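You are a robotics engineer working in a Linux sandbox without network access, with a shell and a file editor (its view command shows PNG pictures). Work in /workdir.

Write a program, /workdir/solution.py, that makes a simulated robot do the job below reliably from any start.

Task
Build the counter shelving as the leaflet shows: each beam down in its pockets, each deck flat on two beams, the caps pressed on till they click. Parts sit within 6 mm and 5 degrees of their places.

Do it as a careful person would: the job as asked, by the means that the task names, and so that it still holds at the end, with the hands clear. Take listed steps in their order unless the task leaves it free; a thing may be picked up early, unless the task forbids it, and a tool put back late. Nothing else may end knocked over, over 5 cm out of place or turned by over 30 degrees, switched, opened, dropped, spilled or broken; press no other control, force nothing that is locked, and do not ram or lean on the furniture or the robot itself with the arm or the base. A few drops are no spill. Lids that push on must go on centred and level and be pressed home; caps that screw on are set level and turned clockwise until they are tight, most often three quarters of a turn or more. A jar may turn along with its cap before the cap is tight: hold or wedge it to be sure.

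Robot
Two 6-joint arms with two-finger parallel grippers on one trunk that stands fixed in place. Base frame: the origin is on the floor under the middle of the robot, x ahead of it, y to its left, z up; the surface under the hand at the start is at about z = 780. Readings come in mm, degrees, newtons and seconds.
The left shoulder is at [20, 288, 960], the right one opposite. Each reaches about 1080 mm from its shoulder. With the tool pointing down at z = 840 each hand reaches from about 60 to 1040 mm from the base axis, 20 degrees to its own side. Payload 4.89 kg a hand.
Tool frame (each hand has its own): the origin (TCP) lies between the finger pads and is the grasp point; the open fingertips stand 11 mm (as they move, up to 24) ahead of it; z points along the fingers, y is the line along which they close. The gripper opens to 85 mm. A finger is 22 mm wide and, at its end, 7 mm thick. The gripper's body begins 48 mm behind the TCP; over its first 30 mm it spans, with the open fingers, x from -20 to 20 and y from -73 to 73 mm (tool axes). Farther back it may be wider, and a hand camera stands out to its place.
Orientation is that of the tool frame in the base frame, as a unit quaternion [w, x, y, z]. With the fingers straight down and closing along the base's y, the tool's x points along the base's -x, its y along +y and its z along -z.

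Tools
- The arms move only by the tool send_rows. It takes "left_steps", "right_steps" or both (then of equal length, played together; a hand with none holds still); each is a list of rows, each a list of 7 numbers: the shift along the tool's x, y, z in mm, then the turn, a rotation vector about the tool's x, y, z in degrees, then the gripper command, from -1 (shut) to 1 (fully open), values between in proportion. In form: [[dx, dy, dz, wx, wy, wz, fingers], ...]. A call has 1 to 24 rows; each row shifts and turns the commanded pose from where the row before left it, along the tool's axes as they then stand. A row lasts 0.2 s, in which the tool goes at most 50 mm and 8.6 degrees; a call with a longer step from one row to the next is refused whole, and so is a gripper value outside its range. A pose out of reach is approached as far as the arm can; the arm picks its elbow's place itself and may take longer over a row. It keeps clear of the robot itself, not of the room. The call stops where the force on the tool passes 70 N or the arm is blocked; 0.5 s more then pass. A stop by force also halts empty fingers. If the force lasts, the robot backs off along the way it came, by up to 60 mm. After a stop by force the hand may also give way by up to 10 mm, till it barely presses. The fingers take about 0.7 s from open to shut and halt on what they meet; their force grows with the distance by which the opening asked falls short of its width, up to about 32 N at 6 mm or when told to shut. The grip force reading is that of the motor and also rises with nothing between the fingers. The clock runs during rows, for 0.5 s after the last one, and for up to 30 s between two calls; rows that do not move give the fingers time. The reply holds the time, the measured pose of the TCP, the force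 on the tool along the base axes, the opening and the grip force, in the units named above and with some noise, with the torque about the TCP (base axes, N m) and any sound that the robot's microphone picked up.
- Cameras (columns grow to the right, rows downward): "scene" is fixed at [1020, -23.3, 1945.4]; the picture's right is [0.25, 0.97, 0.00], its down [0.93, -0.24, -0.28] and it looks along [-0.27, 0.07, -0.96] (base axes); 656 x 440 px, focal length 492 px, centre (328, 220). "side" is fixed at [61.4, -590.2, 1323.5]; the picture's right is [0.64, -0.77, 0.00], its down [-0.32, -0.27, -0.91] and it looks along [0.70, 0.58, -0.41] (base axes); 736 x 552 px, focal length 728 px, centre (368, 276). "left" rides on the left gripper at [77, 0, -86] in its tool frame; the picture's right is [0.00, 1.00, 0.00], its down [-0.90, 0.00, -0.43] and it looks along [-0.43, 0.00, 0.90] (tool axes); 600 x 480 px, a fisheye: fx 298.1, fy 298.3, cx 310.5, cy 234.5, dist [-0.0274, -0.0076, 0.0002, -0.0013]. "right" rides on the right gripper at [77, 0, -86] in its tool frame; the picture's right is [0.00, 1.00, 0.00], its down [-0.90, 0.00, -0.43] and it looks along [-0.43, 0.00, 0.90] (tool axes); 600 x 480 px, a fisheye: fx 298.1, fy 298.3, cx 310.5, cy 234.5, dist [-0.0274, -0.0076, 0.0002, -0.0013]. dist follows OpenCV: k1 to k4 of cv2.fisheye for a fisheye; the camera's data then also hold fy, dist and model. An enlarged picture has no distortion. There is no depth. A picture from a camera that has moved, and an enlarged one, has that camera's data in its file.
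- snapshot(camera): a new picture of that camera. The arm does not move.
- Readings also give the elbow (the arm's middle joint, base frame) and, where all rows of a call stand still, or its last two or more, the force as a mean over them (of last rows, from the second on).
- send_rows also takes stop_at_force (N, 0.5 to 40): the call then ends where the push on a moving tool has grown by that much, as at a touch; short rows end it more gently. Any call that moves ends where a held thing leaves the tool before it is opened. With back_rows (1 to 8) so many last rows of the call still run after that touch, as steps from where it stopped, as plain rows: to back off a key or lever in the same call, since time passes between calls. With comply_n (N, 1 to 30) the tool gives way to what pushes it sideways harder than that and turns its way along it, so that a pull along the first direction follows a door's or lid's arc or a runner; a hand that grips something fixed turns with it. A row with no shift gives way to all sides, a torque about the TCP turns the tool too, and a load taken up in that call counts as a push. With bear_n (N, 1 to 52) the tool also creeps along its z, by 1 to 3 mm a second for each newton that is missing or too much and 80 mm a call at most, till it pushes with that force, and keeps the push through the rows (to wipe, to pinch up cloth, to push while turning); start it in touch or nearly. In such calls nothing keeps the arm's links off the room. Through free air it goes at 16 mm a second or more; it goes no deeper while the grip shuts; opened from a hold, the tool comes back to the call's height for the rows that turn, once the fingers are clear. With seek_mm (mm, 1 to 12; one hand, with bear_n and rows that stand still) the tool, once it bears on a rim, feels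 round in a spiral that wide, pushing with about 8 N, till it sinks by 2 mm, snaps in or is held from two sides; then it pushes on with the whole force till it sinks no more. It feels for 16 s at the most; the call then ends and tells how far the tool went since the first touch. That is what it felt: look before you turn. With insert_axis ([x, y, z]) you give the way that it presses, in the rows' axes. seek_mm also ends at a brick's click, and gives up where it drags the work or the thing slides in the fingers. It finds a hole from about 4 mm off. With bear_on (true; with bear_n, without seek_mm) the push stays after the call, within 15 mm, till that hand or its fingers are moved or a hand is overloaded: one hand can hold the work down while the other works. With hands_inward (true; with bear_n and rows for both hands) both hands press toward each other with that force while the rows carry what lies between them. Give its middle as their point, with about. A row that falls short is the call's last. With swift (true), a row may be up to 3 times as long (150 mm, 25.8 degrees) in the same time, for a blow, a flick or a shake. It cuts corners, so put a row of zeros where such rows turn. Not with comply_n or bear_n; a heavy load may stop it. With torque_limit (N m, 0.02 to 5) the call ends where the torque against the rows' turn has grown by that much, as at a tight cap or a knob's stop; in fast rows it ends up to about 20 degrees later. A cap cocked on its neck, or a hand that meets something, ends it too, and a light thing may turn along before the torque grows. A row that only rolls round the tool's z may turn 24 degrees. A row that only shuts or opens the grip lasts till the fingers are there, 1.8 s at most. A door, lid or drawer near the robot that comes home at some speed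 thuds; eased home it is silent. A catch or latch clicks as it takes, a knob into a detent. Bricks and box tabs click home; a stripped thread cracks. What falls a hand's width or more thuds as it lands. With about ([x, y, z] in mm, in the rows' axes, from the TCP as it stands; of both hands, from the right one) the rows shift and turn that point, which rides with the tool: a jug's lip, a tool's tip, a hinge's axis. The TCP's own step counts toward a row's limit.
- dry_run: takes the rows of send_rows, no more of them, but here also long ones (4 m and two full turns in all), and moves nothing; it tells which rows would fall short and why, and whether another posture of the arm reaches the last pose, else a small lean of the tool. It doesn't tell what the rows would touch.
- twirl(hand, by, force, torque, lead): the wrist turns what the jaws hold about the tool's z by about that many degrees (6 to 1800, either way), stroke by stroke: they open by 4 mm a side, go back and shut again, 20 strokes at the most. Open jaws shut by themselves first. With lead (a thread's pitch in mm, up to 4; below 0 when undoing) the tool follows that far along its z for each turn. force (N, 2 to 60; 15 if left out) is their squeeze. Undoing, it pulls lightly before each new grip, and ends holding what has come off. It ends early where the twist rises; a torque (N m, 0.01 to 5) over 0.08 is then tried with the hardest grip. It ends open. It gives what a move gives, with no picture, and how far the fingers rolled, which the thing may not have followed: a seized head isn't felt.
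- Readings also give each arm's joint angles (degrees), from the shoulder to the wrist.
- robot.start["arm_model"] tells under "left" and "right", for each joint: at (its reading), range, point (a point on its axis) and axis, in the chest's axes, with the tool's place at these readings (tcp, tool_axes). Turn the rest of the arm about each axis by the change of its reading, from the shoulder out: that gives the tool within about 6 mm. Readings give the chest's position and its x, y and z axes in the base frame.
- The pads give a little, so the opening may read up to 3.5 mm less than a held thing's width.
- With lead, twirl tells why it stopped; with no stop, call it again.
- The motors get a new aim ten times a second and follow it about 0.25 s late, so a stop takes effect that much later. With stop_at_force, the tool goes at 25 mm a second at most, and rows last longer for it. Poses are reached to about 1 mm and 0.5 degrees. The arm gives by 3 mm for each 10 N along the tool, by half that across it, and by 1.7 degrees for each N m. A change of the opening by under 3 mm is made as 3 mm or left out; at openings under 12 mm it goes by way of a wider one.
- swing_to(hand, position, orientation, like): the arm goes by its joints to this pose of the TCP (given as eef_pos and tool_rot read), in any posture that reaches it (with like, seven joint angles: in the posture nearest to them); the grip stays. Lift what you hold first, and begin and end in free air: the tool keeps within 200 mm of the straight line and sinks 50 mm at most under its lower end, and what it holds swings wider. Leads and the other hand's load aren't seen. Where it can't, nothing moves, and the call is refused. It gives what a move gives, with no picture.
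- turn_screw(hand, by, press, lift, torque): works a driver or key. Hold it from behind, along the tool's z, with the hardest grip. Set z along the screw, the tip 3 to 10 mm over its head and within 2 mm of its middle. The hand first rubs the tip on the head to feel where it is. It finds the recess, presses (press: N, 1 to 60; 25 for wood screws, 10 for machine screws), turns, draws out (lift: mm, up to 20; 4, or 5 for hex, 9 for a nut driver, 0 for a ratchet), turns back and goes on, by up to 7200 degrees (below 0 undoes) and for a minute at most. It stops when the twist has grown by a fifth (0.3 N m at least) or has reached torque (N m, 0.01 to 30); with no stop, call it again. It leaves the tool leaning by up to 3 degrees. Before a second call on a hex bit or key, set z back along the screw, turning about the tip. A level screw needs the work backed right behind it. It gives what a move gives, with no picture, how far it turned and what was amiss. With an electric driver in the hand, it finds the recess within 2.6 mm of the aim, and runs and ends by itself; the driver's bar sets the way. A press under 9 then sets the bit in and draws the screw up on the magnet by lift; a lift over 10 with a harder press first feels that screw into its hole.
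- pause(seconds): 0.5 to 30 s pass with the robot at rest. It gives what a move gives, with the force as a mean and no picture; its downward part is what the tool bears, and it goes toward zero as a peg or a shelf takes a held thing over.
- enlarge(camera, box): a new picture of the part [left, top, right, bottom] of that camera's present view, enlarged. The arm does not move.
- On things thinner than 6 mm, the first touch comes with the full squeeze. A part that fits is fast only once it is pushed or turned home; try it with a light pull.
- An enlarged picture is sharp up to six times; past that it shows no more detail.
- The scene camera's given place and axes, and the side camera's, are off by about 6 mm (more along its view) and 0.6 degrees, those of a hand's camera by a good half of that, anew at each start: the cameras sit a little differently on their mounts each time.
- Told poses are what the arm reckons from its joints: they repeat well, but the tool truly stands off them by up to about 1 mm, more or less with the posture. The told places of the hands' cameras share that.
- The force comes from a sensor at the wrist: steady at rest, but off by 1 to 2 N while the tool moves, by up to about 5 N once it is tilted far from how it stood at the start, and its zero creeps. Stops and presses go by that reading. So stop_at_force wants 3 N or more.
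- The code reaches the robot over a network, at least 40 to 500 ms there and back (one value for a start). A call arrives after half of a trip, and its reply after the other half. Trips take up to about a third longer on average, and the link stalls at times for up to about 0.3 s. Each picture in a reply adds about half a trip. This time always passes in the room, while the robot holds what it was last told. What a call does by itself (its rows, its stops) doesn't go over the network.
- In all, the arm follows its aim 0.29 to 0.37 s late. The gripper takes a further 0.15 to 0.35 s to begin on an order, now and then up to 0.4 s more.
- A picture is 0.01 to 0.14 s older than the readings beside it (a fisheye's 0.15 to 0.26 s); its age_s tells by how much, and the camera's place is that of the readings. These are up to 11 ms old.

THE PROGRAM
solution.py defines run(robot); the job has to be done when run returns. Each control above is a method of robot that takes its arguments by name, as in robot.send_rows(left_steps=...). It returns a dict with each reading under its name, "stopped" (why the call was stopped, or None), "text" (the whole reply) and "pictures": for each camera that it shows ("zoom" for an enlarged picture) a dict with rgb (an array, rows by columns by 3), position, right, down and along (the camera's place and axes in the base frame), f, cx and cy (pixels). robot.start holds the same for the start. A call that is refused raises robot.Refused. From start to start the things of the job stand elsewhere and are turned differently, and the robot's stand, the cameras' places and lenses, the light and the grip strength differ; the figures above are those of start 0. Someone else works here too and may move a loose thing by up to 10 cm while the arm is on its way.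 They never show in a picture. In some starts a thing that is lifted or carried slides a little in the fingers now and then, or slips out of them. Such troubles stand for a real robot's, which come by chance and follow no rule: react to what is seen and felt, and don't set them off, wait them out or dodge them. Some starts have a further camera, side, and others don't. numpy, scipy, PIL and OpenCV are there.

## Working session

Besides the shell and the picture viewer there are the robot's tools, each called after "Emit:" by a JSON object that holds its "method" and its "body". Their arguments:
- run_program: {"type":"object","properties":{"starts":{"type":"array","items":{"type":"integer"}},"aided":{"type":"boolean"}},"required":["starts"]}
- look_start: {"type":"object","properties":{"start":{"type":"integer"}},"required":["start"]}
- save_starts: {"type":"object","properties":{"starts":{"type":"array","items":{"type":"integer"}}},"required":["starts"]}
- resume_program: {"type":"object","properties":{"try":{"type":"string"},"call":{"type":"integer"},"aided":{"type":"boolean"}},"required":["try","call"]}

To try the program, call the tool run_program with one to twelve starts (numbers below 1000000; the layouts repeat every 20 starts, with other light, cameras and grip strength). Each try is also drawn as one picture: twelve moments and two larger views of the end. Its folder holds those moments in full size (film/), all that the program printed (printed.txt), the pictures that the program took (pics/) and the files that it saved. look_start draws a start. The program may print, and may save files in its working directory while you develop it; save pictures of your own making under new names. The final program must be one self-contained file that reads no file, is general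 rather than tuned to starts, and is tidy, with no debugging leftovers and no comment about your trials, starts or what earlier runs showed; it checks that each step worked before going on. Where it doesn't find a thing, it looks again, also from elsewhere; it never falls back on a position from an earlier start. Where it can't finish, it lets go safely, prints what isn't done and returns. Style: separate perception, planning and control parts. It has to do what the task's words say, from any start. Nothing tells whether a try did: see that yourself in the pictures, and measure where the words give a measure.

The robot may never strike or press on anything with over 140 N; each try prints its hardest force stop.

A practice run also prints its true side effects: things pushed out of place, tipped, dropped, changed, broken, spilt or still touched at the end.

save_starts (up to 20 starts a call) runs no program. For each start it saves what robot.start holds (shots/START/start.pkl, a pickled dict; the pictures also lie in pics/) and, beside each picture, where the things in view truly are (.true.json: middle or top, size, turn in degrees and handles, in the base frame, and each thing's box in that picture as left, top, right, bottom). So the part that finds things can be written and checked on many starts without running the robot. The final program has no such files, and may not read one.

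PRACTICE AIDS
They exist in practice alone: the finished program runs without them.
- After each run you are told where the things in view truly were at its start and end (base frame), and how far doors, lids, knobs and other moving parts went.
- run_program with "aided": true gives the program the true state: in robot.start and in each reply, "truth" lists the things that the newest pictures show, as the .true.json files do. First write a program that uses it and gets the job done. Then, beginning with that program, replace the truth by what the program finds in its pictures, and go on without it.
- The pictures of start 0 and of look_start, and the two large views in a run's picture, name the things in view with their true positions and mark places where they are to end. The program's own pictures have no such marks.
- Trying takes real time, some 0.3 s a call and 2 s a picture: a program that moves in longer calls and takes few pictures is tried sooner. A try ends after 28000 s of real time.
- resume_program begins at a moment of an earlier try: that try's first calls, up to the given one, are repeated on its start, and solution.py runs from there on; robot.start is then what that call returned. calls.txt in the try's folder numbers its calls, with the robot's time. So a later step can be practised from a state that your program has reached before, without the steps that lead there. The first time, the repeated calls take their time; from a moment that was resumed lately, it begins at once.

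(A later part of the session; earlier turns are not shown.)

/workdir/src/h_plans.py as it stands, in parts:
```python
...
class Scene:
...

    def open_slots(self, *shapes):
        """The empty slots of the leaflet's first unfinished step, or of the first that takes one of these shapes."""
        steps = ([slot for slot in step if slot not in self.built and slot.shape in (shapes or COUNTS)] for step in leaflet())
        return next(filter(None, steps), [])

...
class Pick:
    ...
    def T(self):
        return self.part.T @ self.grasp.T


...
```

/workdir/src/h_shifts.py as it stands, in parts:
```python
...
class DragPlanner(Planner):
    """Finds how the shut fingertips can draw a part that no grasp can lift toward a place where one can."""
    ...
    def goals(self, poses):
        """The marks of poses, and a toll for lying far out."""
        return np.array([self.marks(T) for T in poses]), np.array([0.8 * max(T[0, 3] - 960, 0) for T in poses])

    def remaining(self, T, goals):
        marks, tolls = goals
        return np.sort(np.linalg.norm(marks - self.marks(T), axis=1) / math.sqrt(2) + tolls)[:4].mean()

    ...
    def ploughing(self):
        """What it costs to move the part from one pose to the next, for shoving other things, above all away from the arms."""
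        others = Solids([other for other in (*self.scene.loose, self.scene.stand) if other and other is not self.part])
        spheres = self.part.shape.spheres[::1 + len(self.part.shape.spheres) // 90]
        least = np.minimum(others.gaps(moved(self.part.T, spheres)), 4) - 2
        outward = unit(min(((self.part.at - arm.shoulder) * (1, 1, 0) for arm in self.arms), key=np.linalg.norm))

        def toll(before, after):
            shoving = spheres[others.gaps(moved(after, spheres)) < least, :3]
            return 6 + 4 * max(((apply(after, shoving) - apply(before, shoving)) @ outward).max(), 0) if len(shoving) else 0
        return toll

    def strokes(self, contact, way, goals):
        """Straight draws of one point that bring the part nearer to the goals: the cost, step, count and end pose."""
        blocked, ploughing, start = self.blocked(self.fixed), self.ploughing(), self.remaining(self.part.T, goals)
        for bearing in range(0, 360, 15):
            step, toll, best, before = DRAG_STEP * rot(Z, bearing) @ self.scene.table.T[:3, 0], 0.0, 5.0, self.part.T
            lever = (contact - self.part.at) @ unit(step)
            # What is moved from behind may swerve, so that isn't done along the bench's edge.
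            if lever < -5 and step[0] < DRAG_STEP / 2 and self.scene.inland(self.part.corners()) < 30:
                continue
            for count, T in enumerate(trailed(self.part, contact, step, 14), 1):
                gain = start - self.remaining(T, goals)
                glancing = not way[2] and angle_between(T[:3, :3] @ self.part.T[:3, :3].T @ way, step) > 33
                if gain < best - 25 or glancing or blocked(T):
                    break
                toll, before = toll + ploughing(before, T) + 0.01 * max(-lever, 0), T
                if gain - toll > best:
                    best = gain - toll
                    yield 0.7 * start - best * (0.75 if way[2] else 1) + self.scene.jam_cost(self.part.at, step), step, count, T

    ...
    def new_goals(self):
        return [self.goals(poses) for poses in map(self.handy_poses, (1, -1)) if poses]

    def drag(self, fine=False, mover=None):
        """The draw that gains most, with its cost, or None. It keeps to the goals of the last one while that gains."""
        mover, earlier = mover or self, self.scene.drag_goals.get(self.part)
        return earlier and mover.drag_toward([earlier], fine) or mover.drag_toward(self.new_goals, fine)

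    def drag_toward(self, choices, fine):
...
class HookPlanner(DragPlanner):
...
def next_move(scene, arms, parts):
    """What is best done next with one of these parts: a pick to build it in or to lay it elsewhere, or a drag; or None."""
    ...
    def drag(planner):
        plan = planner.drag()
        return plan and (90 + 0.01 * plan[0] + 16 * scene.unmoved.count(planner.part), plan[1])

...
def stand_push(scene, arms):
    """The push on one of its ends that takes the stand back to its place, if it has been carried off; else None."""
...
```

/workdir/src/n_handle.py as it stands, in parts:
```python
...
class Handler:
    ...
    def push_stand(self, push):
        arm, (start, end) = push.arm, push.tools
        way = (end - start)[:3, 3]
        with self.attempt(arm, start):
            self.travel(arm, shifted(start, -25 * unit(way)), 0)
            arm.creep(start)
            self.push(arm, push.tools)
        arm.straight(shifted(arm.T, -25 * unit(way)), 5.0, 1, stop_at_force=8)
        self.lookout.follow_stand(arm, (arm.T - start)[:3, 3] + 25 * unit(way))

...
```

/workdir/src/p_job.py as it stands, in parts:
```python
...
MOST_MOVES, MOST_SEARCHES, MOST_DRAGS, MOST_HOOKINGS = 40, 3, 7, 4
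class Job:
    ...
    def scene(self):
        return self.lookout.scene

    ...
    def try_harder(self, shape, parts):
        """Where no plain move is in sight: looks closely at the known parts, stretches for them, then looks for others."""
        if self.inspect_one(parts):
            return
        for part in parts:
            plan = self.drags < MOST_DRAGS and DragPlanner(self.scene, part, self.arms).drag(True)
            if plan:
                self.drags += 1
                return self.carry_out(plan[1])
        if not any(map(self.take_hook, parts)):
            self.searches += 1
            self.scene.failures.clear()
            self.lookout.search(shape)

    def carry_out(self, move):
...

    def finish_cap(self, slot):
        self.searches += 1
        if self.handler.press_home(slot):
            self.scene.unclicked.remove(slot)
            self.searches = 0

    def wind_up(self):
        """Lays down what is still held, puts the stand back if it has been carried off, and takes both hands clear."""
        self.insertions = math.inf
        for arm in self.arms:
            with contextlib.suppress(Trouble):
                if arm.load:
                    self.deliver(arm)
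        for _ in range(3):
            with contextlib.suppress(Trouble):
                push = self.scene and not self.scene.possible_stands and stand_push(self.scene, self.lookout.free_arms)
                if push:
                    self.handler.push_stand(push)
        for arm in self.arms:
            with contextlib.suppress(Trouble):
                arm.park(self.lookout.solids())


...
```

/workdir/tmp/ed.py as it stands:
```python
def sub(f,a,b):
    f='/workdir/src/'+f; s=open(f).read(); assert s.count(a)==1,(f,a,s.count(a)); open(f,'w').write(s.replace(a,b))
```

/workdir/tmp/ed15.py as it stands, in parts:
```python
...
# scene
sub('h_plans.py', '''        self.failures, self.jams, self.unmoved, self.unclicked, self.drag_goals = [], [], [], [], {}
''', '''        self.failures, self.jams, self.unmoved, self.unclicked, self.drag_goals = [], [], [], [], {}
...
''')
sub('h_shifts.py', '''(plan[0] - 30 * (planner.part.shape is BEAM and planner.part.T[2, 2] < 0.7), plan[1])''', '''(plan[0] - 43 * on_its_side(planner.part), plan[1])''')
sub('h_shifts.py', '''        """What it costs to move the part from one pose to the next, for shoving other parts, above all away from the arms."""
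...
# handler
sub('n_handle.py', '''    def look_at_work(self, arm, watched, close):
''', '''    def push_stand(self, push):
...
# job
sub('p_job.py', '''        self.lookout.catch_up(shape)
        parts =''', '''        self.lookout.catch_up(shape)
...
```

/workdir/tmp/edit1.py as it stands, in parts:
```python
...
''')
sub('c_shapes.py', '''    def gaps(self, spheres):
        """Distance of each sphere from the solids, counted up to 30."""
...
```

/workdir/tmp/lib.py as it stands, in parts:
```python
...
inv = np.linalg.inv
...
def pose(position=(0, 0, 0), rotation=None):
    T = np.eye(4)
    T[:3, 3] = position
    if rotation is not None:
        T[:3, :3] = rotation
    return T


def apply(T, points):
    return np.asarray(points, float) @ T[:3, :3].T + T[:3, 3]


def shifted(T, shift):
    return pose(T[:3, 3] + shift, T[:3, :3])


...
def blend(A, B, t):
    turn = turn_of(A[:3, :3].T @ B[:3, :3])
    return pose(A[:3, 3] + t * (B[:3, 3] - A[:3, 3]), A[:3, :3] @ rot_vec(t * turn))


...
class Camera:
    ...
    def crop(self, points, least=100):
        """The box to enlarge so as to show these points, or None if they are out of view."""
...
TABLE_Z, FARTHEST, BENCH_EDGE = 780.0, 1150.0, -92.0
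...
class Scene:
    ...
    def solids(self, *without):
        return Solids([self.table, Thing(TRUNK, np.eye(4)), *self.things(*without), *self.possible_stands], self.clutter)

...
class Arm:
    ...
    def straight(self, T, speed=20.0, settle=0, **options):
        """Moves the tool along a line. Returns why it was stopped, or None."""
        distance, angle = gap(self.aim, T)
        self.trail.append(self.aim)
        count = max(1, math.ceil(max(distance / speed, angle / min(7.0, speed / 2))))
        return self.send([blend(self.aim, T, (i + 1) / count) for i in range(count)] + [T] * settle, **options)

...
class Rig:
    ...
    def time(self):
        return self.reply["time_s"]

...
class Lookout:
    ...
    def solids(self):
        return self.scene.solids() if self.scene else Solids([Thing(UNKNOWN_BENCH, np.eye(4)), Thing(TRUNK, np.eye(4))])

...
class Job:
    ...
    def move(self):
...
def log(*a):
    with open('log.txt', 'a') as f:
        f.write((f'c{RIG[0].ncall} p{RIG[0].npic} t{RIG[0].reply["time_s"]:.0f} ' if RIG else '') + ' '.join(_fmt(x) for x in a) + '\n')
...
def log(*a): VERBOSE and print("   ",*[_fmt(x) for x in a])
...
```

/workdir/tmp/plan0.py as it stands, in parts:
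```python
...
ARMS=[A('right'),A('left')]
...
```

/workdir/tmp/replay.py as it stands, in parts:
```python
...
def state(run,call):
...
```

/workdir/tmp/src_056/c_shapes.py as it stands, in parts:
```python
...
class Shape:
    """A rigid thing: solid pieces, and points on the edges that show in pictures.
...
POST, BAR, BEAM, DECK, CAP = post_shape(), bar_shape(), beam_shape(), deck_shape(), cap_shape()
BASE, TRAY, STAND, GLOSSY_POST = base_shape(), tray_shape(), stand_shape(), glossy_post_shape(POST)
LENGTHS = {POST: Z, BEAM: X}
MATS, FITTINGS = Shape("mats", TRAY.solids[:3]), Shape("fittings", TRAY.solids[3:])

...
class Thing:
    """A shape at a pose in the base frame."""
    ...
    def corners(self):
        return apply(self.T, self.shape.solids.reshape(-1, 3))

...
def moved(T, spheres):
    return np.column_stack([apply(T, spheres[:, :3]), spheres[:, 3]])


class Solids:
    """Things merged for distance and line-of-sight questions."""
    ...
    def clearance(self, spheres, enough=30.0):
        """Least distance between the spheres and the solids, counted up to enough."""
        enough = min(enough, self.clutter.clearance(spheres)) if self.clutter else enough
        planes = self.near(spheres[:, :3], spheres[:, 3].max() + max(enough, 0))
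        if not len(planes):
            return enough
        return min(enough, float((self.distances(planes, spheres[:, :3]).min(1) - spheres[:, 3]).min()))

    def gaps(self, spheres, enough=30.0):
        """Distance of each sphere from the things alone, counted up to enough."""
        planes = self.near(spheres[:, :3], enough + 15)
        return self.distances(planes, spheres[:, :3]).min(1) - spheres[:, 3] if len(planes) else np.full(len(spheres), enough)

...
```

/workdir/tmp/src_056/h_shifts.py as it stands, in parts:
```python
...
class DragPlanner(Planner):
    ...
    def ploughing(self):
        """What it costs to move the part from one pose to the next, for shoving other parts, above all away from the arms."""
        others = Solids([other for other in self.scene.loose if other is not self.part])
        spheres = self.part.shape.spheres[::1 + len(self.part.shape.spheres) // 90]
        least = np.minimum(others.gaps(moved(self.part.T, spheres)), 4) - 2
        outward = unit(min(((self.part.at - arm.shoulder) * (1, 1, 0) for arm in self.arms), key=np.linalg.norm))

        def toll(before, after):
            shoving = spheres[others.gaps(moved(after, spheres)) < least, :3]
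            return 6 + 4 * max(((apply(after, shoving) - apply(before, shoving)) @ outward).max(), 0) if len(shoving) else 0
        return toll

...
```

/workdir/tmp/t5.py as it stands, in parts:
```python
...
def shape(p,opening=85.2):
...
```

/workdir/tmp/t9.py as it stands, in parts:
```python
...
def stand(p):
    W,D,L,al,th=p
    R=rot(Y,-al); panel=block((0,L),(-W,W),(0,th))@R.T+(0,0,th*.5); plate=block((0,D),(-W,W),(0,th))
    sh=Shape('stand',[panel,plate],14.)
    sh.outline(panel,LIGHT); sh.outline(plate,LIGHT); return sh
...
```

Emit:
{"method": "resume_program", "body": {"try": "056_start239", "call": 212}}

```text
start 239: the program ran to its end; ended at 2873 s after 883 calls; force stops 0; side effects: none; picture: runs/058_start239/film.png
truly, at the start (base frame, mm): shelving post middle [856.0, -157.0, 811.0], turned -156.0 degrees; shelving post middle [765.0, -250.0, 816.0], turned 179.0 degrees; shelving post middle [859.0, -264.0, 913.0], turned 96.0 degrees; shelving beam middle [780.0, -280.0, 799.0], turned -90.0 degrees; shelving beam middle [747.0, -280.0, 799.0], turned -90.0 degrees; shelving beam middle [715.0, -280.0, 799.0], turned -90.0 degrees; shelving beam middle [682.0, -280.0, 799.0], turned -90.0 degrees; shelving beam middle [649.0, -280.0, 799.0], turned -90.0 degrees; shelving beam middle [615.0, -280.0, 799.0], turned -90.0 degrees; shelving deck middle [657.0, 407.0, 806.0], turned 92.0 degrees; shelving deck middle [759.0, 376.0, 806.0], turned -90.0 degrees; shelving deck middle [949.0, 380.0, 805.0], turned 98.0 degrees; post cap middle [578.0, 234.0, 790.0], turned 105.0 degrees; post cap middle [697.0, 232.0, 797.0], turned -90.0 degrees; post cap middle [634.0, -132.0, 797.0], turned -90.0 degrees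; post cap middle [699.0, -132.0, 797.0], turned -90.0 degrees
truly, at the end (base frame, mm): shelving post middle [698.0, -60.0, 921.0], turned 90.0 degrees; shelving post middle [617.0, 159.0, 921.0], turned 90.0 degrees; shelving post middle [1004.0, -141.0, 787.0], turned 173.0 degrees; shelving post middle [697.0, 160.0, 921.0], turned 90.0 degrees; shelving beam middle [780.0, -280.0, 799.0], turned -90.0 degrees; shelving beam middle [747.0, -280.0, 799.0], turned -90.0 degrees; shelving beam middle [715.0, -280.0, 799.0], turned -90.0 degrees; shelving beam middle [682.0, -280.0, 799.0], turned -90.0 degrees; shelving beam middle [649.0, -280.0, 799.0], turned -90.0 degrees; shelving beam middle [615.0, -280.0, 799.0], turned -90.0 degrees; shelving deck middle [657.0, 407.0, 806.0], turned 92.0 degrees; shelving deck middle [759.0, 376.0, 806.0], turned -90.0 degrees; shelving deck middle [950.0, 380.0, 805.0], turned 98.0 degrees; post cap middle [578.0, 234.0, 790.0], turned 105.0 degrees; post cap middle [697.0, 232.0, 797.0], turned -90.0 degrees; post cap middle [634.0, -132.0, 797.0], turned -90.0 degrees
```

```bash
cd /workdir; grep -v "  drag \|CHECKPOINT\|found beam" runs/058_start239/log.txt | cut -c1-220 | head -150
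```

```text
c218 p2 t538 stand 0.86 196.0 [931.8 -35.6 969.2 -5.47 86.3 5.89] [2.96 -88.1 -4.21]
c225 p4 t560 inspect post [981.6 -114.4 785.1] [0.24 0.28 -0.03 -0.03 0.06 -0.12] [[1.47 0.53] [7.26 8.77] [18.4 179.7] [99.5 1.66] [73.7 11.3] [79.2 16.6]]
c225 p4 t560   wider 0.56 [982.4 -77.2 783.6]
c229 p6 t577 inspect post [982.4 -77.2 783.6] [0.69 0.78 0.76 0.22 -0.12] [[1.25 0.42] [9.70 0.75] [9.72 0.77] [81.6 1.72] [75.2 1.79]]
c229 p6 t577 MOVE Drag post [982.8 -86.8 784.9 2.29 -127.1 -125.5] right 0.00 [984.0 -72.5 784.9 3.71 -126.4 -124.8] True [998.3 -210.5 815.1]
c233 p7 t614 glance 0.52 14.1 [-0.81 -0.10 0.27] 0.68
c236 p7 t619 touch True [-0.42 0.85 -1.91] [-1.00 0.00 1.10]
c244 p9 t633 stand 0.85 137.7 [932.5 -34.5 971.5 -5.49 86.7 5.72] [3.62 -87.0 -1.93]
c249 p11 t646 inspect post [984.0 -72.5 784.9] [0.79 0.77 -0.03 0.75 0.14 -0.12] [[1.50 0.67] [1.81 1.03] [21.8 62.4] [1.95 1.13] [73.4 1.92] [81.9 2.95]]
c249 p11 t646 MOVE Drag post [985.3 -73.3 784.8 2.68 -126.5 -124.8] right 0.00 [984.6 -58.4 784.8 3.07 -126.3 -124.6] True [1002.7 -199.5 814.1]
c257 p12 t694 touch True [0.16 0.07 -2.08] [0.30 0.00 0.80]
c265 p14 t711 stand 0.83 168.2 [931.5 -35.8 969.6 -5.49 86.4 5.93] [2.63 -88.3 -3.82]
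c270 p16 t724 inspect post [984.6 -58.4 784.8] [0.77 0.76 0.75 0.50 0.11 -0.12] [[1.25 0.38] [1.61 0.47] [1.59 0.47] [9.28 2.49] [72.3 2.76] [71.0 9.71]]
c270 p16 t724 MOVE Drag post [985.8 -58.7 784.6 2.52 -126.5 -124.7] right 0.00 [992.2 -253.3 784.6 -1.00 -128.0 -126.3] True [1002.6 -185.3 814.0]
c278 p17 t773 touch True [-0.21 -0.17 -1.76] [0.80 0.10 0.50]
c299 p19 t814 stand 0.85 213.4 [941.0 -189.6 969.5 -5.95 86.3 6.34] [12.2 -242.1 -3.97]
c304 p21 t830 inspect post [992.2 -253.3 784.6] [0.59 -0.01 0.50 0.21 -0.12 -0.12] [[1.23 1.29] [2.71 4.23] [12.9 4.47] [160.0 177.7] [74.2 8.41] [84.9 7.24]]
c304 p21 t830 HOOK PICK None
c339 p37 t921 HOOK PICK None
c375 p53 t1015 HOOK PICK None
c411 p69 t1108 HOOK PICK None
c447 p85 t1202 HOOK PICK None
c483 p101 t1295 HOOK PICK None
c519 p117 t1388 HOOK PICK None
c555 p133 t1481 HOOK PICK None
c591 p149 t1575 HOOK PICK None
c627 p165 t1668 HOOK PICK None
c663 p181 t1761 HOOK PICK None
c699 p197 t1854 HOOK PICK None
c735 p213 t1947 HOOK PICK None
c771 p229 t2040 HOOK PICK None
c807 p245 t2134 HOOK PICK None
c843 p261 t2227 HOOK PICK None
c879 p277 t2320 HOOK PICK None
c915 p293 t2414 HOOK PICK None
c951 p309 t2507 HOOK PICK None
c987 p325 t2600 HOOK PICK None
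c1023 p341 t2694 HOOK PICK None
c1066 p357 t2808 push [-7.15 52.6 -0.41] [-33.7 243.1 0.00] [-0.40 -1.50 0.30]
c1072 p359 t2821 stand 0.84 129.7 [939.7 -128.8 972.2 -4.39 86.7 4.62] [10.8 -181.3 -1.27]
c1077 p359 t2834 push [-3.12 30.0 0.73] [-19.1 188.5 0.00] [-0.30 -1.20 1.00]
c1083 p361 t2845 stand 0.89 195.3 [941.7 -99.8 969.1 -3.63 86.4 3.42] [12.8 -152.3 -4.31]
c1088 p361 t2857 push [-3.19 38.8 0.38] [-12.4 156.3 0.00] [-0.90 -2.00 0.30]
c1094 p363 t2869 stand 0.88 190.4 [941.8 -61.2 968.7 -3.19 86.4 3.01] [12.9 -113.6 -4.73]
```

```bash
cd /workdir
grep "  drag " runs/058_start239/log.txt | cut -c1-120; grep -c . runs/058_start239/log.txt; grep CHECKP runs/058_start239/log.txt | cut -c1-80 | sed -n 1,10p; sed -n 1060,1075p runs/058_start239/calls.txt; tail -32 runs/058_start239/calls.txt
```

```text
c237 p7 t620   drag 0 [-0.42 0.85 -1.91] [-1.60 0.40 6.90]
c258 p12 t696   drag 0 [0.16 0.07 -2.08] [-0.60 0.30 6.90]
c279 p17 t774   drag 0 [-0.21 -0.17 -1.76] [-0.70 0.10 8.20]
c280 p17 t776   drag 1 [-0.41 -13.8 -1.86] [0.10 2.00 8.00]
c281 p17 t778   drag 2 [-0.01 -28.1 -1.86] [0.30 3.60 8.00]
c282 p17 t780   drag 3 [-0.11 -43.9 -3.26] [0.40 1.20 5.70]
c283 p17 t782   drag 4 [0.29 -58.6 -3.36] [0.00 3.40 7.40]
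c284 p17 t784   drag 5 [0.09 -72.9 -3.36] [0.00 4.30 7.40]
c285 p17 t786   drag 6 [0.49 -88.2 -3.26] [-0.10 4.60 8.70]
c286 p17 t787   drag 7 [-0.01 -103.3 -3.36] [1.00 3.80 8.20]
c287 p17 t789   drag 8 [0.39 -118.4 -3.46] [1.10 3.90 8.40]
c288 p17 t791   drag 9 [0.59 -132.7 -3.16] [1.00 4.80 7.90]
c289 p17 t793   drag 10 [0.59 -148.0 -3.36] [0.00 4.20 7.80]
c290 p17 t795   drag 11 [0.59 -162.9 -3.46] [0.80 4.30 8.50]
c291 p17 t797   drag 12 [1.09 -177.8 -3.26] [0.40 4.40 7.20]
85
c225 p4 t560 CHECKPOINT built 3 real 529 cpu 6 MB 173
c229 p6 t577 CHECKPOINT built 3 real 557 cpu 18 MB 173
c249 p11 t646 CHECKPOINT built 3 real 720 cpu 116 MB 173
c270 p16 t724 CHECKPOINT built 3 real 890 cpu 213 MB 173
c304 p21 t830 CHECKPOINT built 3 real 1184 cpu 390 MB 173
c339 p37 t921 CHECKPOINT built 3 real 1555 cpu 660 MB 212
c375 p53 t1015 CHECKPOINT built 3 real 1935 cpu 943 MB 212
c411 p69 t1108 CHECKPOINT built 3 real 2293 cpu 1206 MB 212
c447 p85 t1202 CHECKPOINT built 3 real 2673 cpu 1489 MB 212
c483 p101 t1295 CHECKPOINT built 3 real 3118 cpu 1832 MB 212
1060 2792.2 s send_rows
1061 2796.5 s send_rows
1062 2797.4 s send_rows
1063 2802.1 s send_rows
1064 2804.2 s send_rows
1065 2805.3 s send_rows
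1066 2808.5 s send_rows
1067 2810.4 s send_rows
1068 2815.0 s send_rows
1069 2817.5 s send_rows
1070 2817.6 s enlarge
1071 2820.8 s send_rows
1072 2820.8 s enlarge
1073 2824.2 s send_rows
1074 2827.9 s send_rows
1075 2830.2 s send_rows
1064 2804.2 s send_rows
1065 2805.3 s send_rows
1066 2808.5 s send_rows
1067 2810.4 s send_rows
1068 2815.0 s send_rows
1069 2817.5 s send_rows
1070 2817.6 s enlarge
1071 2820.8 s send_rows
1072 2820.8 s enlarge
1073 2824.2 s send_rows
1074 2827.9 s send_rows
1075 2830.2 s send_rows
1076 2831.3 s send_rows
1077 2833.5 s send_rows
1078 2835.6 s send_rows
1079 2838.5 s send_rows
1080 2841.6 s send_rows
1081 2841.7 s enlarge
1082 2844.9 s send_rows
1083 2844.9 s enlarge
1084 2848.3 s send_rows
1085 2851.6 s send_rows
1086 2853.7 s send_rows
1087 2854.8 s send_rows
1088 2857.4 s send_rows
1089 2859.3 s send_rows
1090 2862.1 s send_rows
1091 2865.7 s send_rows
1092 2865.7 s enlarge
1093 2869.0 s send_rows
1094 2869.0 s enlarge
1095 2873.3 s send_rows
```

View /workdir/runs/058_start239/film.png

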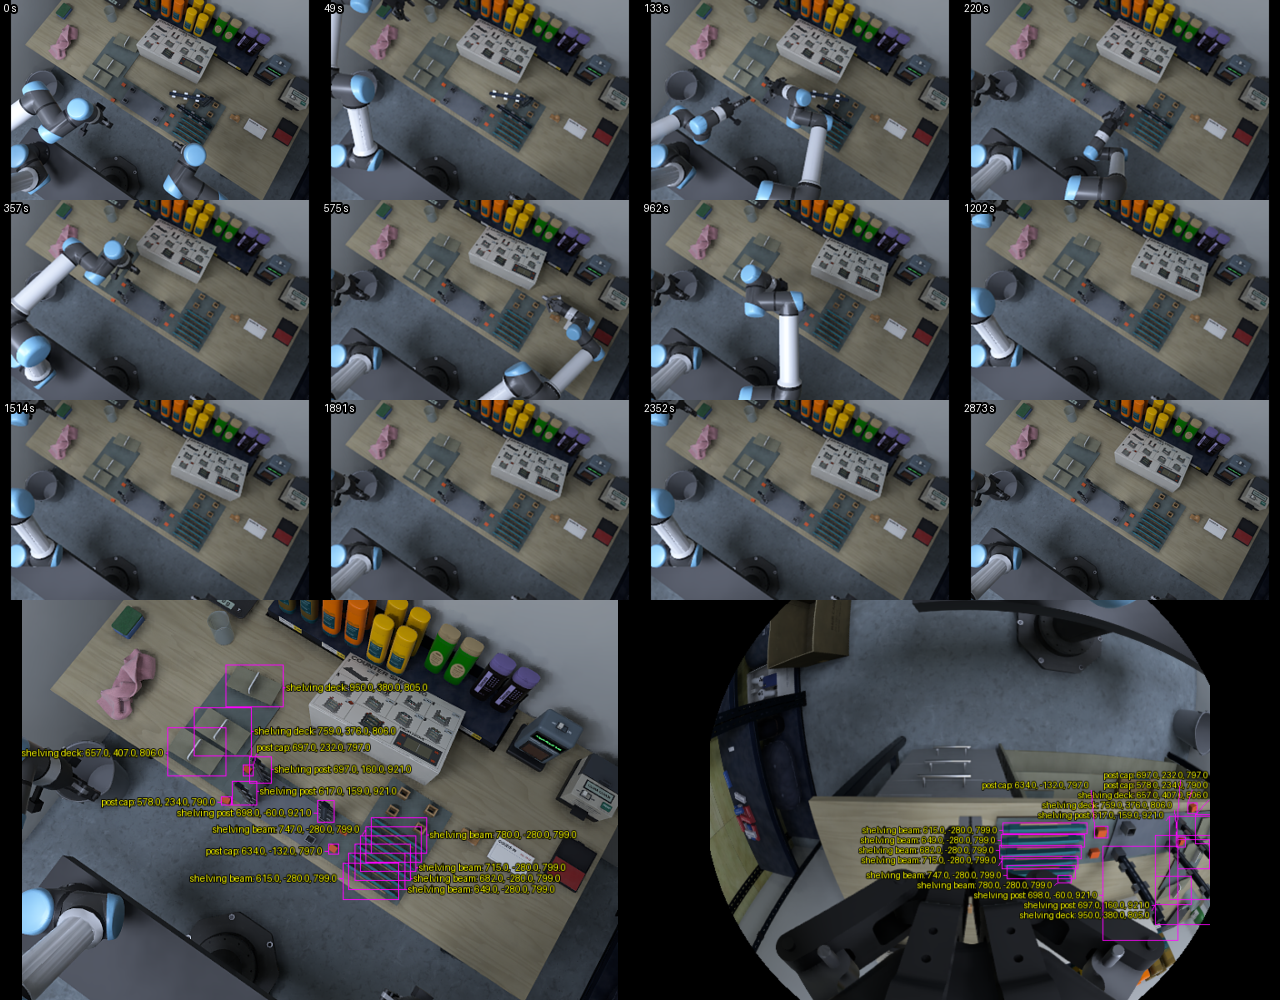

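```bash
cd /workdir/tmp; export OMP_NUM_THREADS=1; python3 - <<'E'
from ed import sub
sub('c_shapes.py', '''MATS, FITTINGS = Shape("mats", TRAY.solids[:3]), Shape("fittings", TRAY.solids[3:])''', '''MATS, FITTINGS, GUSSETS = Shape("mats", TRAY.solids[:3]), Shape("fittings", TRAY.solids[3:]), Shape("gussets", STAND.solids[2:])''')
sub('h_shifts.py', '''        """What it costs to move the part from one pose to the next, for shoving other things, above all away from the arms."""
        others = Solids([other for other in (*self.scene.loose, self.scene.stand) if other and other is not self.part])
''', '''        """What it costs to move the part from one pose to the next, for shoving other parts, above all away from the arms."""
        others = Solids([other for other in self.scene.loose if other is not self.part])
''')
sub('h_shifts.py', '''    def strokes(self, contact, way, goals):
        """Straight draws of one point that bring the part nearer to the goals: the cost, step, count and end pose."""
        blocked, ploughing, start = self.blocked(self.fixed), self.ploughing(), self.remaining(self.part.T, goals)
''', '''    def snagging(self):
        """How much nearer than is safe the part comes, in another pose, to the gussets: the light stand goes along with what catches on them."""
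        gussets = Solids([Thing(GUSSETS, self.scene.stand.T)] if self.scene.stand else [])
        spheres, rise = self.part.shape.spheres, max(TABLE_Z - self.part.corners()[:, 2].min(), 0) * Z
        least = np.minimum(gussets.gaps(moved(shifted(self.part.T, rise), spheres)), 4) - 1
        return lambda T: (least - gussets.gaps(moved(shifted(T, rise), spheres))).max()

    def strokes(self, contact, way, goals):
        """Straight draws of one point that bring the part nearer to the goals: the cost, step, count and end pose."""
        blocked, ploughing, snagging = self.blocked(self.fixed), self.ploughing(), self.snagging()
        start = self.remaining(self.part.T, goals)
''')
sub('h_shifts.py', '''                toll, before = toll + ploughing(before, T) + 0.01 * max(-lever, 0), T
''', '''                toll, before = toll + ploughing(before, T) + 25 * max(snagging(T), 0) + 0.01 * max(-lever, 0), T
''')
sub('p_job.py', '''        for _ in range(3):
            with contextlib.suppress(Trouble):
                push =''', '''        for _ in range(MOST_DRAGS):
            with contextlib.suppress(Trouble):
                push =''')
E
cat > u14.py <<'E'
from replay import *
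def show(a):
    run,call=a
    sc,cams=state(run,call)
    part=[p for p in sc.loose if p.shape is POST][0]; out=f'{run} {call} {vec(part.T)}\n'
    for it in range(4):
        t0=time.time(); m=next_move(sc,ARMS,[part]) or (DragPlanner(sc,part,ARMS).drag(True) or [0,None])[1]
        if not isinstance(m,Drag): out+=f'   {type(m).__name__}\n'; break
        st=Solids([Thing(GUSSETS,sc.stand.T)]); rise=max(TABLE_Z-part.corners()[:,2].min(),0)*Z
        out+=f'   {m.arm.side} {m.pressed} {m.tools[0][:3,3]} {m.tools[-1][:3,3]} -> {vec(m.end)} {time.time()-t0:.0f}s gaps {[round(st.clearance(moved(shifted(blend(part.T,m.end,t),rise),POST.spheres)),1) for t in np.linspace(0,1,len(m.tools))]}\n'
        part.T=m.end; sc.drag_goals[part]=m.goals
    return out
from multiprocessing import Pool
for o in Pool(2).imap(show,[('056_start239',193),('058_start239',229),('051_start219',205),('046_start199',152)]): print(o,flush=True)
E
timeout 570 python3 u14.py
```

```text
056_start239 193 [ 974.99   19.96  785.09    5.51 -125.15 -123.19]
   right True [ 997.35 -106.05  814.57] [1016.73 -178.5   814.57] -> [ 990.17  -53.16  785.09    7.7  -124.07 -122.1 ] 101s gaps [3.6, 4.4, 1.6, 3.5, 6.8, 7.6]
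   right True [1002.4  -175.91  818.46] [1002.31 -385.91  818.46] -> [ 999.44 -262.3   785.09    2.52 -126.56 -124.61] 7s gaps [7.6, 7.3, 3.3, 4.0, 6.8, 6.9, 7.1, 3.3, 3.9, 7.4, 13.1, 25.3, 30.0, 30.0, 30.0]
   Pick

058_start239 229 [ 982.8   -86.79  784.92    2.29 -127.11 -125.5 ]
   NoneType

051_start219 205 [ 976.18   22.25  787.71    5.22 -123.89 -123.61]
   right True [ 999.18 -103.66  815.49] [1006.69 -116.65  815.49] -> [ 980.75    8.8   787.71    6.74 -123.14 -122.84] 98s gaps [1.7, 3.6]
   right True [1004.88 -117.6   815.49] [1036.74 -149.38  815.49] -> [ 999.8   -25.93  787.71   13.27 -119.75 -119.32] 96s gaps [3.6, 2.5, 4.6, 10.3]
   right True [1020.08 -137.88  817.15] [1020.3  -347.88  817.15] -> [1016.5  -233.19  787.71    4.44 -124.26 -123.99] 4s gaps [10.3, 9.8, 8.9, 6.4, 3.5, 6.8, 6.9, 6.5, 6.1, 2.2, 5.1, 6.8, 15.1, 28.0, 30.0]
   Pick

046_start199 152 [ 976.82   21.51  784.97    5.26 -125.44 -122.86]
   right True [ 999.01 -104.5   815.01] [1018.46 -176.94  815.01] -> [ 991.99  -51.6   784.97    7.5  -124.34 -121.76] 97s gaps [3.8, 4.8, 2.1, 3.5, 7.7, 8.4]
   right True [1004.14 -174.35  818.89] [1004.25 -384.35  818.89] -> [1001.34 -260.76  784.97    2.38 -126.79 -124.21] 7s gaps [8.4, 8.1, 4.2, 4.5, 7.9, 8.1, 8.2, 4.6, 4.9, 8.9, 13.4, 25.0, 30.0, 30.0, 30.0]
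   Pick
```

```bash
cd /workdir; python3 - <<'E'
from PIL import Image, ImageDraw, ImageChops
import glob
runs=sorted(glob.glob('runs/04[456]_*')+glob.glob('runs/051_*')+glob.glob('runs/056_*'))
runs=[r for r in runs if glob.glob(r+'/film/11_*.png')]
print(len(runs))
o=Image.new('RGB',(6*270,((len(runs)+5)//6)*190))
for k,r in enumerate(runs):
    a=Image.open(glob.glob(r+'/film/00_*.png')[0]).convert('L'); b=Image.open(glob.glob(r+'/film/11_*.png')[0]).convert('L').resize(a.size)
    im=Image.merge('RGB',(a,b,b)).resize((640,400)).crop((200,0,540,240)).resize((270,190)); ImageDraw.Draw(im).text((3,3),r[-3:],fill='yellow')
    o.paste(im,(270*(k%6),190*(k//6)))
o.save('tmp/o.png')
E
```

```text
12
```

View /workdir/tmp/o.png

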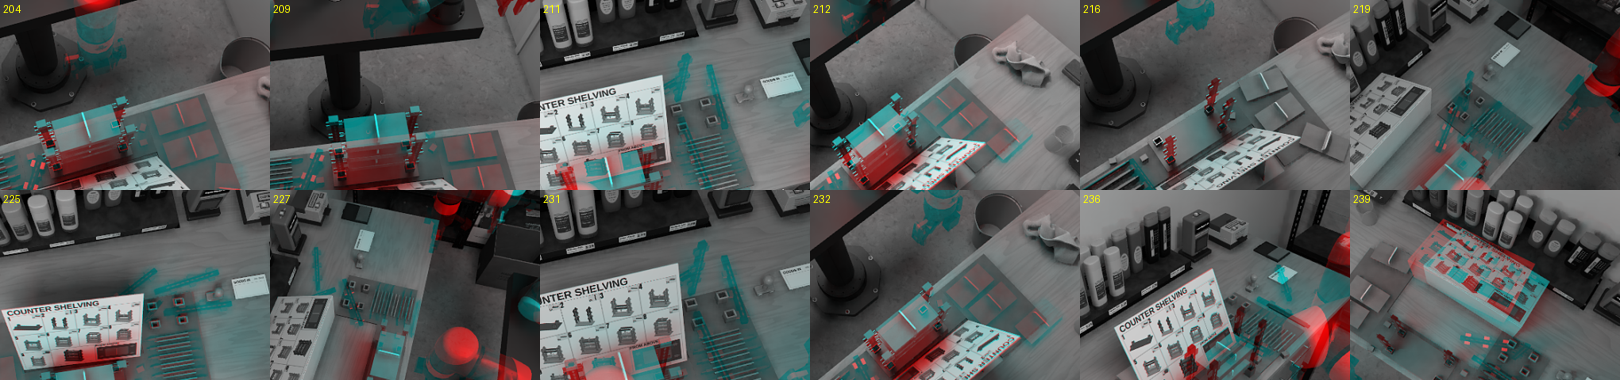

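```bash
cd /workdir/tmp; export OMP_NUM_THREADS=1; python3 - <<'E'
from ed import sub
sub('h_shifts.py', '''        gussets = Solids([Thing(GUSSETS, self.scene.stand.T)] if self.scene.stand else [])
        spheres, rise = self.part.shape.spheres, max(TABLE_Z - self.part.corners()[:, 2].min(), 0) * Z
        least = np.minimum(gussets.gaps(moved(shifted(self.part.T, rise), spheres)), 4) - 1
        return lambda T: (least - gussets.gaps(moved(shifted(T, rise), spheres))).max()
''', '''        gussets, spheres, rise = self.scene.gussets(), self.part.shape.spheres, max(TABLE_Z - self.part.corners()[:, 2].min(), 0) * Z
        least = np.minimum(gussets.gaps(moved(shifted(self.part.T, rise), spheres)), 7) - 1
        return lambda T: max((least - gussets.gaps(moved(shifted(T, rise), spheres))).max(), 0)
''')
sub('h_shifts.py', '''25 * max(snagging(T), 0)''', '''2 * snagging(T) ** 2''')
sub('h_shifts.py', '''    def drag(self, fine=False, mover=None):
        """The draw that gains most, with its cost, or None. It keeps to the goals of the last one while that gains."""
        mover, earlier = mover or self, self.scene.drag_goals.get(self.part)
        return earlier and mover.drag_toward([earlier], fine) or mover.drag_toward(self.new_goals, fine)
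''', '''    def sidestep(self):
        """For a part that is caught under a gusset of the toppled stand: the draw to where the gusset is higher, or None."""
        if self.scene.gussets().clearance(self.part.spheres()) > 6:
            return None
        return self.drag_toward([self.goals([shifted(self.part.T, 40 * self.scene.stand.T[:3, 2] * (1, 1, 0))])], True)

    def drag(self, fine=False, mover=None):
        """The draw that gains most, with its cost, or None. It keeps to the goals of the last one while that gains."""
        mover, earlier = mover or self, self.scene.drag_goals.get(self.part)
        return earlier and mover.drag_toward([earlier], fine) or mover.drag_toward(self.new_goals, fine)
''')
sub('h_plans.py', '''    def open_slots(self, *shapes):
''', '''    def gussets(self):
        return Solids([Thing(GUSSETS, self.stand.T)] if self.stand else [])

    def open_slots(self, *shapes):
''')
sub('p_job.py', '''        for part in parts:
            plan = self.drags < MOST_DRAGS and DragPlanner(self.scene, part, self.arms).drag(True)
            if plan:
                self.drags += 1
                return self.carry_out(plan[1])
        if not any(map(self.take_hook, parts)):
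''', '''        for planner in (DragPlanner(self.scene, part, self.arms) for part in parts):
            plan = self.drags < MOST_DRAGS and (planner.drag(True) or planner.sidestep())
            if plan:
                self.drags += 1
                return self.carry_out(plan[1])
        if not self.put_stand_back() and not any(map(self.take_hook, parts)):
''')
sub('p_job.py', '''    def finish_cap(self, slot):
''', '''    def put_stand_back(self):
        """Pushes the stand toward its place if it has been carried off. Tells whether it did."""
        push = self.scene and not self.scene.possible_stands and stand_push(self.scene, self.lookout.free_arms)
        if push:
            self.inspected = []
            self.handler.push_stand(push)
        return bool(push)

    def finish_cap(self, slot):
''')
sub('p_job.py', '''        for _ in range(MOST_DRAGS):
            with contextlib.suppress(Trouble):
                push = self.scene and not self.scene.possible_stands and stand_push(self.scene, self.lookout.free_arms)
                if push:
                    self.handler.push_stand(push)
''', '''        for _ in range(MOST_DRAGS):
            with contextlib.suppress(Trouble):
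                self.put_stand_back()
''')
sub('n_handle.py', '''            self.push(arm, push.tools)
''', '''            arm.straight(shifted(arm.aim, way), 5.0, 2, stop_at_force=12)
            log("stand pushed", (arm.T - start)[:3, 3], way, arm.force)
''')
E
sed -i "s/(DragPlanner(sc,part,ARMS).drag(True) or \[0,None\])/(DragPlanner(sc,part,ARMS).drag(True) or DragPlanner(sc,part,ARMS).sidestep() or [0,None])/; s/\[('056_start239',193),('058_start239',229),('051_start219',205),('046_start199',152)\]/[('058_start239',229),('056_start239',193),('051_start219',205)]/" u14.py; timeout 575 python3 u14.py
```

```text
058_start239 229 [ 982.8   -86.79  784.92    2.29 -127.11 -125.5 ]
   right True [ 998.33 -210.45  815.11] [1012.82 -206.58  815.11] -> [ 989.45  -83.79  784.92    6.44 -125.12 -123.54] 129s gaps [-2.0, 1.9]
   right True [1010.45 -210.69  814.15] [1031.68 -189.49  814.15] -> [ 997.81  -65.19  784.92   13.07 -121.67 -120.13] 154s gaps [1.9, 5.0, 8.4]
   right False [1027.35 -214.87  808.11] [1025.67 -192.05  808.11] -> [ 996.07  -50.58  784.92   13.9  -121.21 -119.68] 5s gaps [8.4, 9.2]
   NoneType

056_start239 193 [ 974.99   19.96  785.09    5.51 -125.15 -123.19]
   right True [ 997.35 -106.05  814.57] [1016.73 -178.5   814.57] -> [ 990.17  -53.16  785.09    7.7  -124.07 -122.1 ] 98s gaps [3.6, 4.4, 1.6, 3.5, 6.8, 7.6]
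   right True [1002.93 -175.72  818.6 ] [1057.18 -378.59  818.6 ] -> [1035.59 -257.58  785.09   12.45 -121.6  -119.63] 6s gaps [7.6, 8.2, 5.1, 6.4, 9.7, 10.2, 10.6, 7.2, 8.1, 11.3, 16.2, 27.5, 30.0, 30.0, 30.0]
   right False [1076.28 -354.12  808.48] [ 996.01 -375.2   808.47] -> [1000.91 -271.9   785.08    8.34  124.8   122.97] 4s gaps [30.0, 30.0, 30.0, 30.0, 30.0, 30.0]
   Pick

051_start219 205 [ 976.18   22.25  787.71    5.22 -123.89 -123.61]
   right True [ 999.18 -103.66  815.49] [1009.8  -114.26  815.49] -> [ 982.06   10.87  787.71    7.67 -122.68 -122.36] 89s gaps [1.7, 4.6]
   right False [ 998.26 -141.41  807.15] [1004.85 -104.51  807.15] -> [ 983.04   38.69  787.71   10.91 -121.02 -120.64] 14s gaps [4.6, 6.5, 8.7]
   NoneType
```

```bash
cd /workdir
cd tmp; export OMP_NUM_THREADS=1; python3 - <<'E'
from ed import sub
sub('h_shifts.py', '''        return [self.goals(poses) for poses in map(self.handy_poses, (1, -1)) if poses]
''', '''        stand, sides = self.scene.stand, (1, -1)
        if self.scene.gussets().clearance(self.part.spheres()) < 15 and stand.T[2, 2] < 0.5:
            # No hand can follow a part through the toppled stand, so it has to come out at the nearer end.
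            sides = [math.copysign(1, apply(inv(stand.T), self.part.at)[1])]
        return [self.goals(poses) for poses in map(self.handy_poses, sides) if poses]
''')
sub('h_shifts.py', '''        if self.scene.gussets().clearance(self.part.spheres()) > 6:
            return None
        return self.drag_toward([self.goals([shifted(self.part.T, 40 * self.scene.stand.T[:3, 2] * (1, 1, 0))])], True)
''', '''        caught = self.scene.gussets().clearance(self.part.spheres()) < 6
        plan = caught and self.drag_toward([self.goals([shifted(self.part.T, 40 * self.scene.stand.T[:3, 2] * (1, 1, 0))])], True)
        if plan:
            plan[1].goals = None
        return plan
''')
E
sed -i "s/\[('058_start239',229),('056_start239',193),('051_start219',205)\]/[('058_start239',229),('051_start219',205),('046_start199',152)]/; s/range(4)/range(5)/" u14.py; grep -n "MOVE Drag" ../runs/056_start227/log.txt | cut -c1-200; timeout 570 python3 u14.py
```

```text
68:c138 p50 t349 MOVE Drag post [1095.1 -337.9 787.0 88.9 16.4 15.2] right 90.6 [1021.3 -420.0 787.0 86.5 29.4 28.2] False [1103.6 -301.6 808.8]
108:c189 p66 t467 MOVE Drag post [1010.3 43.0 787.1 27.4 112.4 112.0] right 0.00 [980.0 -157.7 787.1 12.8 121.4 120.9] True [967.7 -72.4 815.2]
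568:c608 p221 t1332 MOVE Drag beam [741.7 -230.6 798.6 -49.1 -48.9 80.0] right 90.1 [741.6 -380.6 798.6 -49.1 -48.9 80.0] False [745.5 -117.5 822.5]
058_start239 229 [ 982.8   -86.79  784.92    2.29 -127.11 -125.5 ]
   right True [ 998.33 -210.45  815.11] [1012.82 -206.58  815.11] -> [ 989.45  -83.79  784.92    6.44 -125.12 -123.54] 67s gaps [-2.0, 1.9]
   right True [1006.61 -204.34  814.07] [1021.61 -204.34  814.07] -> [ 996.92  -84.82  784.92   10.53 -123.04 -121.48] 146s gaps [1.9, 4.3]
   right True [1021.85 -213.55  817.46] [1072.23 -401.93  817.45] -> [1043.9  -273.99  784.91   12.27 -122.1  -120.56] 72s gaps [4.3, 3.2, 7.1, 7.8, 8.3, 6.7, 5.8, 9.6, 10.0, 10.5, 8.7, 7.9, 11.6, 12.8]
   right False [1083.21 -371.09  808.02] [ 973.93 -399.8   808.02] -> [ 994.7  -298.25  784.91   15.99  119.92  118.37] 4s gaps [12.8, 13.7, 14.9, 16.6, 19.0, 21.9, 25.5, 29.7]
   Pick

051_start219 205 [ 976.18   22.25  787.71    5.22 -123.89 -123.61]
   right True [ 999.18 -103.66  815.49] [1009.8  -114.26  815.49] -> [ 982.06   10.87  787.71    7.67 -122.68 -122.36] 91s gaps [1.7, 4.6]
   right True [1007.11 -115.53  815.49] [1049.58 -157.91  815.49] -> [1008.44  -35.73  787.71   15.82 -118.32 -117.85] 101s gaps [4.6, 4.0, 5.6, 10.3, 13.3]
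   right True [1033.71 -144.51  821.57] [1033.93 -354.51  821.57] -> [1028.11 -241.87  787.71    5.48 -123.76 -123.47] 5s gaps [13.3, 12.3, 10.8, 6.5, 7.2, 9.3, 8.9, 8.8, 4.6, 5.2, 8.8, 13.5, 24.8, 30.0, 30.0]
   right False [1059.7  -341.2   809.51] [ 993.81 -357.65  809.51] -> [1000.42 -255.6   787.71   11.06  122.95  122.98] 4s gaps [30.0, 30.0, 30.0, 30.0, 30.0]
   Pick

046_start199 152 [ 976.82   21.51  784.97    5.26 -125.44 -122.86]
   right True [ 999.01 -104.5   815.01] [1018.46 -176.94  815.01] -> [ 991.99  -51.6   784.97    7.5  -124.34 -121.76] 94s gaps [3.8, 4.8, 2.1, 3.5, 7.7, 8.4]
   right True [1004.14 -174.35  818.89] [1004.25 -384.35  818.89] -> [1001.34 -260.76  784.97    2.38 -126.79 -124.21] 7s gaps [8.4, 8.1, 4.2, 4.5, 7.9, 8.1, 8.2, 4.6, 4.9, 8.9, 13.4, 25.0, 30.0, 30.0, 30.0]
   Pick
```

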